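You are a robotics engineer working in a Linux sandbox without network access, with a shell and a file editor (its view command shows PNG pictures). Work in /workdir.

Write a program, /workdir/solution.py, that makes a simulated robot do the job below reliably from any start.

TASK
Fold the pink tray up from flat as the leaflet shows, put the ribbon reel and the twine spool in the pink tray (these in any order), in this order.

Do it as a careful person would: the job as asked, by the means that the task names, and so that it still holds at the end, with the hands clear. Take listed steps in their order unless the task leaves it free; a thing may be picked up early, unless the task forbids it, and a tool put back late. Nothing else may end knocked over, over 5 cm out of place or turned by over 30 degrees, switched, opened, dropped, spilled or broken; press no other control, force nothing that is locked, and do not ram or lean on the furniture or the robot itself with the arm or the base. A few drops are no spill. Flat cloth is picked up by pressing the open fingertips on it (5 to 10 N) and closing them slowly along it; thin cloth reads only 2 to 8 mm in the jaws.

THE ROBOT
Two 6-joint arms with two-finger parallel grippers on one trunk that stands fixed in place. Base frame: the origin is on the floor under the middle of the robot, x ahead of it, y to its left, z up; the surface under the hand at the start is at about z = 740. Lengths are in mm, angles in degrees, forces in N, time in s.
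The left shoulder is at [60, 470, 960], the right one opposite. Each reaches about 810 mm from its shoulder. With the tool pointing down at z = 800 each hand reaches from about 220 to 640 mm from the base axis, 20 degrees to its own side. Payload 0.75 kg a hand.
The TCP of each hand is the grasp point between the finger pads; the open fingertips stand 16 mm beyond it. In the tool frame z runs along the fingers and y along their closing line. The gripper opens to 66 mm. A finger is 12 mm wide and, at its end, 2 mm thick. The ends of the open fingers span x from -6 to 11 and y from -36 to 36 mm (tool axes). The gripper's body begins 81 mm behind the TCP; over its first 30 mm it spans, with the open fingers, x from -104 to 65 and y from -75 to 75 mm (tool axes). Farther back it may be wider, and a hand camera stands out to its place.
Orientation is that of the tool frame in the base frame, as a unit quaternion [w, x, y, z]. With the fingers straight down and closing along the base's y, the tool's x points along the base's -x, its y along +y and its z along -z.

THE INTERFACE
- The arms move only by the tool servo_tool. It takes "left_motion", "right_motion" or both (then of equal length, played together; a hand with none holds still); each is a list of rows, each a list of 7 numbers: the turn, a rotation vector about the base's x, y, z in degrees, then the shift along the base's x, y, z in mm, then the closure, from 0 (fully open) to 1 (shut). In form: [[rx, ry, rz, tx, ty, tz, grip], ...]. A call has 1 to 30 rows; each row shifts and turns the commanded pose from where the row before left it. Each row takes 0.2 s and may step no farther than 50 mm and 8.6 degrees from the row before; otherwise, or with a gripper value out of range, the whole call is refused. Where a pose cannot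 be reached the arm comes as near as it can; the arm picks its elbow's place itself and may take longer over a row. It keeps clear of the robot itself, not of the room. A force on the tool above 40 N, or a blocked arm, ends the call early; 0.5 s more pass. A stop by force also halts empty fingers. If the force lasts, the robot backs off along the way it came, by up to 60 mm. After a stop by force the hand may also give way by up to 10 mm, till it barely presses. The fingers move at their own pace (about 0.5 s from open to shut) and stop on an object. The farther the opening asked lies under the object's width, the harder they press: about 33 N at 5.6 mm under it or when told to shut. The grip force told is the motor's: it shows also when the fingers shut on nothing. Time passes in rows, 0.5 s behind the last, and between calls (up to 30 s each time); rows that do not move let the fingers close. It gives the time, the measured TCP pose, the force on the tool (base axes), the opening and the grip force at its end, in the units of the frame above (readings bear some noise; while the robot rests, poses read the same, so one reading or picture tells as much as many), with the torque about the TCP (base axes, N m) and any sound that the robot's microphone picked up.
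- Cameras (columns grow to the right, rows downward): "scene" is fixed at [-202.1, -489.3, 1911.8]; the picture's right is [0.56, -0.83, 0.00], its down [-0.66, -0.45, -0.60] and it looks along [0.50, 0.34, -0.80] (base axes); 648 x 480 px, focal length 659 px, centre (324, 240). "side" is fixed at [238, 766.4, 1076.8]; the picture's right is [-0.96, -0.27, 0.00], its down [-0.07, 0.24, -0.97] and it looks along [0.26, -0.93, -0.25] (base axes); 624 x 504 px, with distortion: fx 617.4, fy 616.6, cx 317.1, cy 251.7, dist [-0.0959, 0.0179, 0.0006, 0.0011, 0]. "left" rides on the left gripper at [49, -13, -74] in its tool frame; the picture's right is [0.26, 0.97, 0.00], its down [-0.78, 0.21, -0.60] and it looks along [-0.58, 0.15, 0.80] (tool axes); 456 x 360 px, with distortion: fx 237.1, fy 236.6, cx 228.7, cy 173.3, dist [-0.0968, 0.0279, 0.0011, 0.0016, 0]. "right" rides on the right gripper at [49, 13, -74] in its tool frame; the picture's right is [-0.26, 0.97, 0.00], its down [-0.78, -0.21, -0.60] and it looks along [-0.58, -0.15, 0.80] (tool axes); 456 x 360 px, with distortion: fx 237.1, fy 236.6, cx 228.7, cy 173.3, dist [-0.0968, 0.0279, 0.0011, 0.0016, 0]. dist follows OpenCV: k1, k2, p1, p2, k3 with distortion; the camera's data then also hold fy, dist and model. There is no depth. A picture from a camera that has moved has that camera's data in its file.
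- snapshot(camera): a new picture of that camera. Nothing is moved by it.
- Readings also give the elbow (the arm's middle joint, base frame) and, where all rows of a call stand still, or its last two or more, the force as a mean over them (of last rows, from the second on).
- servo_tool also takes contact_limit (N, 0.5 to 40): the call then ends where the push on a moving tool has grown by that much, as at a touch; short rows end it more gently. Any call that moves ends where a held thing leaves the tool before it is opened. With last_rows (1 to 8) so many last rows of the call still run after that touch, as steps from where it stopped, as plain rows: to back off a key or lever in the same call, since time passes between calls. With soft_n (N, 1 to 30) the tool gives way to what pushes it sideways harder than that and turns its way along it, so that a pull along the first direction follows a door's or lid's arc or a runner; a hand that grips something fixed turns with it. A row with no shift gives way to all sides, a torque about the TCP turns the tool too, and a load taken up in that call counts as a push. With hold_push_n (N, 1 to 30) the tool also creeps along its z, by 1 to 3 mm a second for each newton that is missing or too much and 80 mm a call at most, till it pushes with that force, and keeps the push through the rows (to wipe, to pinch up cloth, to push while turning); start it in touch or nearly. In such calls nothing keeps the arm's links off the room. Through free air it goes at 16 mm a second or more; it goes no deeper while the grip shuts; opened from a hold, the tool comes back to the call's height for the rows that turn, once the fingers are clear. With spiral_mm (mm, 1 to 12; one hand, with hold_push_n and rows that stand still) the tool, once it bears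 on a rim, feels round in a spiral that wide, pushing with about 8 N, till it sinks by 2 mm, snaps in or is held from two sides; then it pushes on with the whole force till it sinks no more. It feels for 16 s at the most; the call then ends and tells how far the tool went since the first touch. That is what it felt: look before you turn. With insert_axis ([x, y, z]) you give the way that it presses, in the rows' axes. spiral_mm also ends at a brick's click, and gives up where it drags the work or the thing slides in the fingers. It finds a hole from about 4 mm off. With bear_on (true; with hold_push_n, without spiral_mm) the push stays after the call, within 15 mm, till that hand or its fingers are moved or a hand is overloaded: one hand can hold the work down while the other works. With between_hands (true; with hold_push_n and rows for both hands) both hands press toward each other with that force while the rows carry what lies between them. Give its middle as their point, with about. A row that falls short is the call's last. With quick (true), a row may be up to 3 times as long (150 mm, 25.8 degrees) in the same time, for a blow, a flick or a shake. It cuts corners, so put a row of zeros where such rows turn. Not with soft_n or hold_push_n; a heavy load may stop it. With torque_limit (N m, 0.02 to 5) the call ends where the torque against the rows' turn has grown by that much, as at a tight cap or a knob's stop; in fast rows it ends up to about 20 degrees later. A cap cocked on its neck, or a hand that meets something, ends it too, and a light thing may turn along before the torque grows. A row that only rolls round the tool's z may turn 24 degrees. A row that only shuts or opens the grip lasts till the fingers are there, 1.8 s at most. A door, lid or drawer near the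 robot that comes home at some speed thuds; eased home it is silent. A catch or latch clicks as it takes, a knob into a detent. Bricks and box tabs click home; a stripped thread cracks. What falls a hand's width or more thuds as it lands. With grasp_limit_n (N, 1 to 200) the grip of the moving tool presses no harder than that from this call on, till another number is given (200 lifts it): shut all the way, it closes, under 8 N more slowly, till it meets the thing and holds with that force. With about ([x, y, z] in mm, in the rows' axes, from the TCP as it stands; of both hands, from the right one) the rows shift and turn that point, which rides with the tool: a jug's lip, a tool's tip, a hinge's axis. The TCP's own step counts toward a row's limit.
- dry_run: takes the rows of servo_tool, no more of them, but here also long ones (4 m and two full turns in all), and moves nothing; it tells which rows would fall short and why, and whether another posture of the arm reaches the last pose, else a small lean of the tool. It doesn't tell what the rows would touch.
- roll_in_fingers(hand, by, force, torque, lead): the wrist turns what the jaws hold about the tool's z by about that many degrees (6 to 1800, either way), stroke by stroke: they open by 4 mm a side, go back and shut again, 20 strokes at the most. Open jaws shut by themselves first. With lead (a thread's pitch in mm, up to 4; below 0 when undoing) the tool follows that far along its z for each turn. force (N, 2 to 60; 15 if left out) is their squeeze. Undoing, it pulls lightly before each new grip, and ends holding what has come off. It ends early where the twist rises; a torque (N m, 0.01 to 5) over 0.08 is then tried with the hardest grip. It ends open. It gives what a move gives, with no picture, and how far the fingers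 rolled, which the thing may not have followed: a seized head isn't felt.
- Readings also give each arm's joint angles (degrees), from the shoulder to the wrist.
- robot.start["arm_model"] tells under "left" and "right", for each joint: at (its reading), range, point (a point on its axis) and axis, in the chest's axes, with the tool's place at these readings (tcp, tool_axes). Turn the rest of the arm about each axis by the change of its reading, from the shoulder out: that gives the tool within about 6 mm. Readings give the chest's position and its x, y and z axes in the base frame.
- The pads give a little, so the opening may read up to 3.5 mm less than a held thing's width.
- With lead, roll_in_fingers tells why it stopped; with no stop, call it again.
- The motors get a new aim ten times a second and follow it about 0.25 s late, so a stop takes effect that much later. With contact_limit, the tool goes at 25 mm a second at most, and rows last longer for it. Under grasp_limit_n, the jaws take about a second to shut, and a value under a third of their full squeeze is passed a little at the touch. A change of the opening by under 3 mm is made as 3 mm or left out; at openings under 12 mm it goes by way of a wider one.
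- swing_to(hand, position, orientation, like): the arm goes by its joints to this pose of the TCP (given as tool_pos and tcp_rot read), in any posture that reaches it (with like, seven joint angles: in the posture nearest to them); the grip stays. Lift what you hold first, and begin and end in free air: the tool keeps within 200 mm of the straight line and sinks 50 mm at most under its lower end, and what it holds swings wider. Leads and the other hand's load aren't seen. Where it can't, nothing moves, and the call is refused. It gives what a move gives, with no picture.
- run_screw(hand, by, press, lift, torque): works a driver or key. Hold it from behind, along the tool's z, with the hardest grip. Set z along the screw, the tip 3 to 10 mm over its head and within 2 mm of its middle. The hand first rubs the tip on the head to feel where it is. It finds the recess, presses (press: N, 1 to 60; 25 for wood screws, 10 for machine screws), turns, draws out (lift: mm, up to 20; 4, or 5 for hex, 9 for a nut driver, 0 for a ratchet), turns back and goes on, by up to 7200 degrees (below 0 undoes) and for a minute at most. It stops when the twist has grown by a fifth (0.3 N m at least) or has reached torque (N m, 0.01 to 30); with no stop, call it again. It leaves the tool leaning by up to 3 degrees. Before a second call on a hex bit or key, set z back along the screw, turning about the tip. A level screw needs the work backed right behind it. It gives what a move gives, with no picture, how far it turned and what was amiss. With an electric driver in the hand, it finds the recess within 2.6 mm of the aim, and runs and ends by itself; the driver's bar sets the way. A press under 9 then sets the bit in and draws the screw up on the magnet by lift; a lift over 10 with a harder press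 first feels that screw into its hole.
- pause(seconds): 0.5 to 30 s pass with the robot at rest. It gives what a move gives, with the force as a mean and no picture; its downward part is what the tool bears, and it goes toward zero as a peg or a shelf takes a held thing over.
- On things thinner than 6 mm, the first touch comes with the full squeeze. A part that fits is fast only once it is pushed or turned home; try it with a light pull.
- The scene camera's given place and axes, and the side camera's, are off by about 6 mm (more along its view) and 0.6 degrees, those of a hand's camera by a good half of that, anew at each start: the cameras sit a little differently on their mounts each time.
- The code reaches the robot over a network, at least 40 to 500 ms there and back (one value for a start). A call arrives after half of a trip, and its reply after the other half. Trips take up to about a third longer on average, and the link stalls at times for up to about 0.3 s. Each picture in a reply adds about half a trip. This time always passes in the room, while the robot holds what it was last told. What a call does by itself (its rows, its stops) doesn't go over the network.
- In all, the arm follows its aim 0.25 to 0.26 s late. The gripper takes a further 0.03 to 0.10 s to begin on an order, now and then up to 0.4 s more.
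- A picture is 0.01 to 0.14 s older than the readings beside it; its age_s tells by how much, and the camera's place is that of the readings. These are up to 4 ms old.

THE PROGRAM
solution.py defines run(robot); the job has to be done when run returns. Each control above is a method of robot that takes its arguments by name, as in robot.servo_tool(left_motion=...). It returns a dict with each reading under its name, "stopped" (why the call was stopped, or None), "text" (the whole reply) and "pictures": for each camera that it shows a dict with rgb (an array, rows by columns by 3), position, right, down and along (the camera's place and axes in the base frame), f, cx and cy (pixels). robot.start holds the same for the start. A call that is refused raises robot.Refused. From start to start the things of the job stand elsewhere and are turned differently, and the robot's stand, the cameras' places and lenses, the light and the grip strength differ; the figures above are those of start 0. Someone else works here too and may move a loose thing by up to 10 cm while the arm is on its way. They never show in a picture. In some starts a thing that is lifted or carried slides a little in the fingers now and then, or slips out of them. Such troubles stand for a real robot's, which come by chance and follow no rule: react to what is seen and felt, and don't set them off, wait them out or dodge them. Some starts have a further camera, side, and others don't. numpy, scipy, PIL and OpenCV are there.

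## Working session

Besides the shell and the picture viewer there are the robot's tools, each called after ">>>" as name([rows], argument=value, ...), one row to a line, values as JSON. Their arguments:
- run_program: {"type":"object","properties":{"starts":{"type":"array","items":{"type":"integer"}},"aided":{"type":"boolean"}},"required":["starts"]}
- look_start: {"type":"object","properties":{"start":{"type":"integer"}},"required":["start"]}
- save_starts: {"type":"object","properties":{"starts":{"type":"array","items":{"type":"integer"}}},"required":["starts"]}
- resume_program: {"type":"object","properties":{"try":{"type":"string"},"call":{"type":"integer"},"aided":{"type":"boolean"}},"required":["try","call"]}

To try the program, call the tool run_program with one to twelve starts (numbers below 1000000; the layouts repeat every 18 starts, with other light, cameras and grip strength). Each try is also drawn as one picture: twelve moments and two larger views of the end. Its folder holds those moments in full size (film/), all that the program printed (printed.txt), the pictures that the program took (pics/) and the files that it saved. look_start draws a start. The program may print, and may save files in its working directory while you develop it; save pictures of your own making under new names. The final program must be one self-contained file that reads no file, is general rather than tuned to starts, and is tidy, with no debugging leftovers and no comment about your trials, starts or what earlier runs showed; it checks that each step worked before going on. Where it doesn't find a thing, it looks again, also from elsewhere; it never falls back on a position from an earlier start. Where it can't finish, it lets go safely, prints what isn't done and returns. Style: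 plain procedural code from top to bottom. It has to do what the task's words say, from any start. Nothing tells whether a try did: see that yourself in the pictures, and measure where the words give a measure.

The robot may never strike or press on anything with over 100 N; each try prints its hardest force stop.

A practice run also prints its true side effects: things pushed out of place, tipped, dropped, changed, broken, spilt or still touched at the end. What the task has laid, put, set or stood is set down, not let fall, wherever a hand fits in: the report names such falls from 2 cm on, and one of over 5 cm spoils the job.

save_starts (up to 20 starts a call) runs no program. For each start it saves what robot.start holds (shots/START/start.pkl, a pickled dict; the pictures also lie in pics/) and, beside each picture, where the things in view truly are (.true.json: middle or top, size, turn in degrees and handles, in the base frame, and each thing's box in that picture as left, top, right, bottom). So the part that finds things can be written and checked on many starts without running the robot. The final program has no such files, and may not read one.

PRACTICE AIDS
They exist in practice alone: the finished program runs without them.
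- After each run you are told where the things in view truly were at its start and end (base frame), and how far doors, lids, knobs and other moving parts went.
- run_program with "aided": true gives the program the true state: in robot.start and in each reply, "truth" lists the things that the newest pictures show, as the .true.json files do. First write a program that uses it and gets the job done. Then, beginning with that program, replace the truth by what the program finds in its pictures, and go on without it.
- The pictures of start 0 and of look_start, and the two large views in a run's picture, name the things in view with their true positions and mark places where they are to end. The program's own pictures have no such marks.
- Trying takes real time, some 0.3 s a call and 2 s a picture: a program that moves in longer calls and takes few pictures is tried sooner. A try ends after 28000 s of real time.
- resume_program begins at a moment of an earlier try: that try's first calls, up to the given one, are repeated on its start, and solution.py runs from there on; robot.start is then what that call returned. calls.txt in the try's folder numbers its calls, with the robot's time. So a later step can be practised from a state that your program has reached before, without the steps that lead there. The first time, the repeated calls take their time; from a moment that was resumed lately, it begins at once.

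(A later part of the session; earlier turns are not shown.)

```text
 press_end t963 x=353 y=-19 yaw=-2 enL=90 enR=90 wn=90 tR=90 iR=90 oR=90 oL=90 tL=91 iL=88 efR=90 efL=90 wf=91 |r [-1 102 111] e[-1 -1 -0] F[-1 -0 -5] g0
MARK fold_the_right_end t965.7 real1235
 look v67 t970 q1.06 x=352/353 y=-16/-19 yaw=-2/-2 | enL=90 enR=90 wn=90 tR=90 iR=90 oR=90 oL=90 tL=91 iL=88 efR=90 efL=90 wf=91
 spot v68 t974 ribbo None ([488.0, 401.0, 750.0], 0)
 spot v69 t977 ribbo None ([488.0, 401.0, 750.0], 0)
 spot v70 t980 ribbo [485. 406.] ([488.0, 401.0, 750.0], 0)
 spot v71 t984 ribbo [485. 406.] ([488.0, 401.0, 750.0], 0)
 spot v72 t986 ribbo [484. 406.] ([488.0, 401.0, 750.0], 0)
 took t990 x=353 y=-19 yaw=-2 enL=90 enR=90 wn=90 tR=90 iR=90 oR=90 oL=90 tL=91 iL=88 efR=90 efL=90 wf=91 |l [118 425 3] e[-0 -0 -0] F[0 -1 -1] g51
 look v73 t992 q1.07 x=352/353 y=-16/-19 yaw=-2/-2 | enL=90 enR=90 wn=90 tR=90 iR=90 oR=90 oL=90 tL=91 iL=88 efR=90 efL=90 wf=91
 spot v74 t1012 ribbo [352.  26.] ([354.0, 23.0, 753.0], 0)
MARK put_the_ribbon_reel_in_the_tray t1015.2 real1273
 look v75 t1017 q1.04 x=353/353 y=-15/-19 yaw=-2/-2 | enL=90 enR=90 wn=90 tR=90 iR=90 oR=90 oL=90 tL=91 iL=88 efR=90 efL=90 wf=91
 spot v76 t1021 twine None ([502.0, -284.0, 755.0], 0)
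 spot v77 t1024 twine None ([502.0, -284.0, 755.0], 0)
 spot v78 t1027 twine [ 500. -281.] ([502.0, -284.0, 755.0], 0)
 spot v79 t1031 twine [ 501. -281.] ([502.0, -284.0, 755.0], 0)
 spot v80 t1033 twine [ 501. -281.] ([502.0, -284.0, 755.0], 0)
 took t1037 x=353 y=-19 yaw=-2 enL=90 enR=90 wn=90 tR=90 iR=90 oR=90 oL=90 tL=91 iL=88 efR=90 efL=90 wf=91 |r [158 260 2] e[0 0 -1] F[2 -1 0] g39
 look v81 t1039 q1.04 x=352/353 y=-14/-19 yaw=-2/-2 | enL=90 enR=90 wn=90 tR=90 iR=90 oR=90 oL=90 tL=91 iL=88 efR=90 efL=90 wf=91
 spot v82 t1058 twine [349. -56.] ([351.0, -59.0, 758.0], 0)
MARK put_the_twine_spool_in_the_tray t1060.6 real1310
 look v83 t1062 q1.00 x=353/353 y=-15/-19 yaw=-2/-2 | enL=90 enR=90 wn=90 tR=90 iR=90 oR=90 oL=90 tL=91 iL=88 efR=90 efL=90 wf=91
 spot v84 t1066 ribbo [352.  25.] ([354.0, 23.0, 753.0], 0)
MARK see_the_ribbon_reel_still_in_the_tray t1068.9 real1317
The tray is folded, and the ribbon reel and the twine spool stand in it.
END t1069 x=353 y=-19 yaw=-2 enL=90 enR=90 wn=90 tR=90 iR=90 oR=90 oL=90 tL=91 iL=88 efR=90 efL=90 wf=91
.

start 16: the program ran to its end; ended at 968 s after 497 calls; force stops 0; side effects: none; picture: runs/062_start16/film.png
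truly, at the start (base frame, mm): pink tray middle [433.0, -200.0, 741.0], turned -64.0 degrees; ribbon reel middle [430.0, 251.0, 750.0], turned -81.0 degrees; pink tray inside top [436.0, -199.0, 743.0], turned -64.0 degrees; twine spool middle [428.0, -477.0, 755.0], turned 102.0 degrees; pink tray right front ear middle [407.0, -363.0, 741.0], turned to 0.0 degrees (shut 90.0, open 0.0); pink tray left inner wall middle [345.0, -19.0, 741.0], turned to 0.0 degrees (shut 90.0, open 0.0); pink tray left wall top middle [359.0, -47.0, 741.0], turned to 0.0 degrees (shut 90.0, open 0.0); pink tray left outer wall middle [373.0, -76.0, 741.0], turned to 0.0 degrees (shut 90.0, open 0.0); pink tray right wall top middle [507.0, -353.0, 741.0], turned to 0.0 degrees (shut 90.0, open 0.0); pink tray right outer wall middle [493.0, -324.0, 741.0], turned to 0.0 degrees (shut 90.0, open 0.0); pink tray right inner wall middle [521.0, -382.0, 741.0], turned to 0.0 degrees (shut 90.0, open 0.0); pink tray left front ear middle [289.0, -120.0, 741.0], turned to 0.0 degrees (shut 90.0, open 0.0); pink tray front wall middle [347.0, -242.0, 741.0], turned to 0.0 degrees (shut 90.0, open 0.0); pink tray left back ear middle [459.0, -38.0, 741.0], turned to 0.0 degrees (shut 90.0, open 0.0); pink tray right back ear middle [576.0, -281.0, 741.0], turned to 0.0 degrees (shut 90.0, open 0.0); foam sticker f middle [540.0, -623.0, 754.0], turned -90.0 degrees
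truly, at the end (base frame, mm): pink tray middle [347.0, -36.0, 741.0], turned -91.0 degrees; ribbon reel middle [347.0, 6.0, 753.0], turned -82.0 degrees; pink tray inside top [351.0, -36.0, 743.0], turned -91.0 degrees; twine spool middle [348.0, -77.0, 758.0], turned 102.0 degrees; pink tray right wall top middle [345.0, -141.0, 800.0], turned to 90.3 degrees (shut 90.0, open 0.0); pink tray right back ear middle [382.0, -141.0, 769.0], turned to 89.6 degrees (shut 90.0, open 0.0); pink tray right outer wall middle [345.0, -144.0, 771.0], turned to 89.5 degrees (shut 90.0, open 0.0); pink tray right inner wall middle [346.0, -137.0, 771.0], turned to 89.0 degrees (shut 90.0, open 0.0); pink tray right front ear middle [308.0, -140.0, 770.0], turned to 89.6 degrees (shut 90.0, open 0.0); pink tray left wall top middle [349.0, 70.0, 800.0], turned to 90.2 degrees (shut 90.0, open 0.0); pink tray left outer wall middle [349.0, 73.0, 771.0], turned to 89.5 degrees (shut 90.0, open 0.0); pink tray left back ear middle [386.0, 69.0, 769.0], turned to 89.6 degrees (shut 90.0, open 0.0); pink tray left inner wall middle [349.0, 66.0, 771.0], turned to 89.1 degrees (shut 90.0, open 0.0); pink tray left front ear middle [312.0, 70.0, 770.0], turned to 89.6 degrees (shut 90.0, open 0.0); card tray leaflet middle [696.0, -200.0, 873.0], turned -88.0 degrees; pink tray back wall middle [414.0, -37.0, 771.0], turned to 89.7 degrees (shut 90.0, open 0.0)
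truly, parts that move: pink tray right front ear turns from 90 (shut) to 0 (open) degrees: 0 at the start, -53 to 148.1 on the way, 89.6 at the end; pink tray left inner wall turns from 90 (shut) to 0 (open) degrees: 0 at the start, 0 to 110.6 on the way, 89.1 at the end; pink tray left wall top turns from 90 (shut) to 0 (open) degrees: 0 at the start, -0.2 to 99.9 on the way, 90.2 at the end; pink tray left outer wall turns from 90 (shut) to 0 (open) degrees: 0 at the start, 0 to 90.5 on the way, 89.5 at the end; pink tray right wall top turns from 90 (shut) to 0 (open) degrees: 0 at the start, 0 to 99.9 on the way, 90.3 at the end; pink tray right outer wall turns from 90 (shut) to 0 (open) degrees: 0 at the start, 0 to 90.5 on the way, 89.5 at the end; pink tray right inner wall turns from 90 (shut) to 0 (open) degrees: 0 at the start, 0 to 111.4 on the way, 89 at the end; pink tray left front ear turns from 90 (shut) to 0 (open) degrees: 0 at the start, -53 to 148.9 on the way, 89.6 at the end
45 y=-32 yaw=-1 enR=90 iL=89 tL=90 oL=90 tR=80 oR=90 iR=99 enL=90 wn=89 efL=90 efR=90 wf=90 |r [-10 70 81] e[1 1 -2] F[-0 1 -4] g38
 look v62 t852 q1.06 x=346/347 y=-30/-33 yaw=-1/-1 oR=89/90 tR=90/80 iR=90/99 | enR=90 iL=89 tL=90 oL=90 enL=90 wn=89 efL=90 efR=90 wf=90
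 press_end t865 x=346 y=-34 yaw=-1 enR=90 iL=89 tL=90 oL=90 tR=90 oR=90 iR=89 enL=90 wn=89 efL=90 efR=90 wf=90 |r [-0 103 113] e[-0 0 2] F[-0 0 -3] g0
MARK fold_the_right_end t867.8 real1132
 look v63 t872 q1.06 x=346/346 y=-31/-34 yaw=-0/-1 | enR=90 iL=89 tL=90 oL=90 tR=90 oR=90 iR=89 enL=90 wn=89 efL=90 efR=90 wf=90
 spot v64 t875 ribbo None ([430.0, 251.0, 750.0], 0)
 spot v65 t879 ribbo None ([430.0, 251.0, 750.0], 0)
 spot v66 t882 ribbo [423. 255.] ([430.0, 251.0, 750.0], 0)
 spot v67 t886 ribbo [423. 255.] ([430.0, 251.0, 750.0], 0)
 spot v68 t888 ribbo [423. 255.] ([430.0, 251.0, 750.0], 0)
 took t892 x=346 y=-34 yaw=-1 enR=90 iL=89 tL=90 oL=90 tR=90 oR=90 iR=89 enL=90 wn=89 efL=90 efR=90 wf=90 |l [76 287 3] e[0 0 -0] F[-2 2 1] g51
 look v69 t894 q1.06 x=345/346 y=-31/-34 yaw=-1/-1 | enR=90 iL=89 tL=90 oL=90 tR=90 oR=90 iR=89 enL=90 wn=89 efL=90 efR=90 wf=90
 spot v70 t912 ribbo [345.   9.] ([347.0, 6.0, 753.0], 0)
MARK put_the_ribbon_reel_in_the_tray t914.5 real1171
 look v71 t916 q1.04 x=347/347 y=-33/-36 yaw=-1/-1 | enR=90 iL=89 tL=90 oL=90 tR=90 oR=90 iR=89 enL=90 wn=89 efL=90 efR=90 wf=90
 spot v72 t920 twine None ([428.0, -477.0, 755.0], 0)
 spot v73 t923 twine None ([428.0, -477.0, 755.0], 0)
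 spot v74 t926 twine [ 430. -473.] ([428.0, -477.0, 755.0], 0)
 spot v75 t930 twine [ 430. -474.] ([428.0, -477.0, 755.0], 0)
 spot v76 t931 twine [ 430. -474.] ([428.0, -477.0, 755.0], 0)
 took t936 x=347 y=-36 yaw=-1 enR=90 iL=89 tL=90 oL=90 tR=90 oR=90 iR=89 enL=90 wn=89 efL=90 efR=90 wf=90 |r [88 439 1] e[-0 -0 -2] F[4 -1 0] g39
 look v77 t937 q1.03 x=346/347 y=-33/-36 yaw=-0/-1 | enR=90 iL=89 tL=90 oL=90 tR=90 oR=90 iR=89 enL=90 wn=89 efL=90 efR=90 wf=90
 spot v78 t957 twine [346. -74.] ([348.0, -77.0, 758.0], 0)
MARK put_the_twine_spool_in_the_tray t959.8 real1210
 look v79 t961 q1.01 x=347/347 y=-34/-36 yaw=-0/-1 | enR=90 iL=89 tL=90 oL=90 tR=90 oR=90 iR=89 enL=90 wn=89 efL=90 efR=90 wf=90
 spot v80 t965 ribbo [345.   9.] ([347.0, 6.0, 753.0], 0)
MARK see_the_ribbon_reel_still_in_the_tray t967.7 real1216
The tray is folded, and the ribbon reel and the twine spool stand in it.
END t968 x=347 y=-36 yaw=-1 enR=90 iL=89 tL=90 oL=90 tR=90 oR=90 iR=89 enL=90 wn=89 efL=90 efR=90 wf=90
.
```

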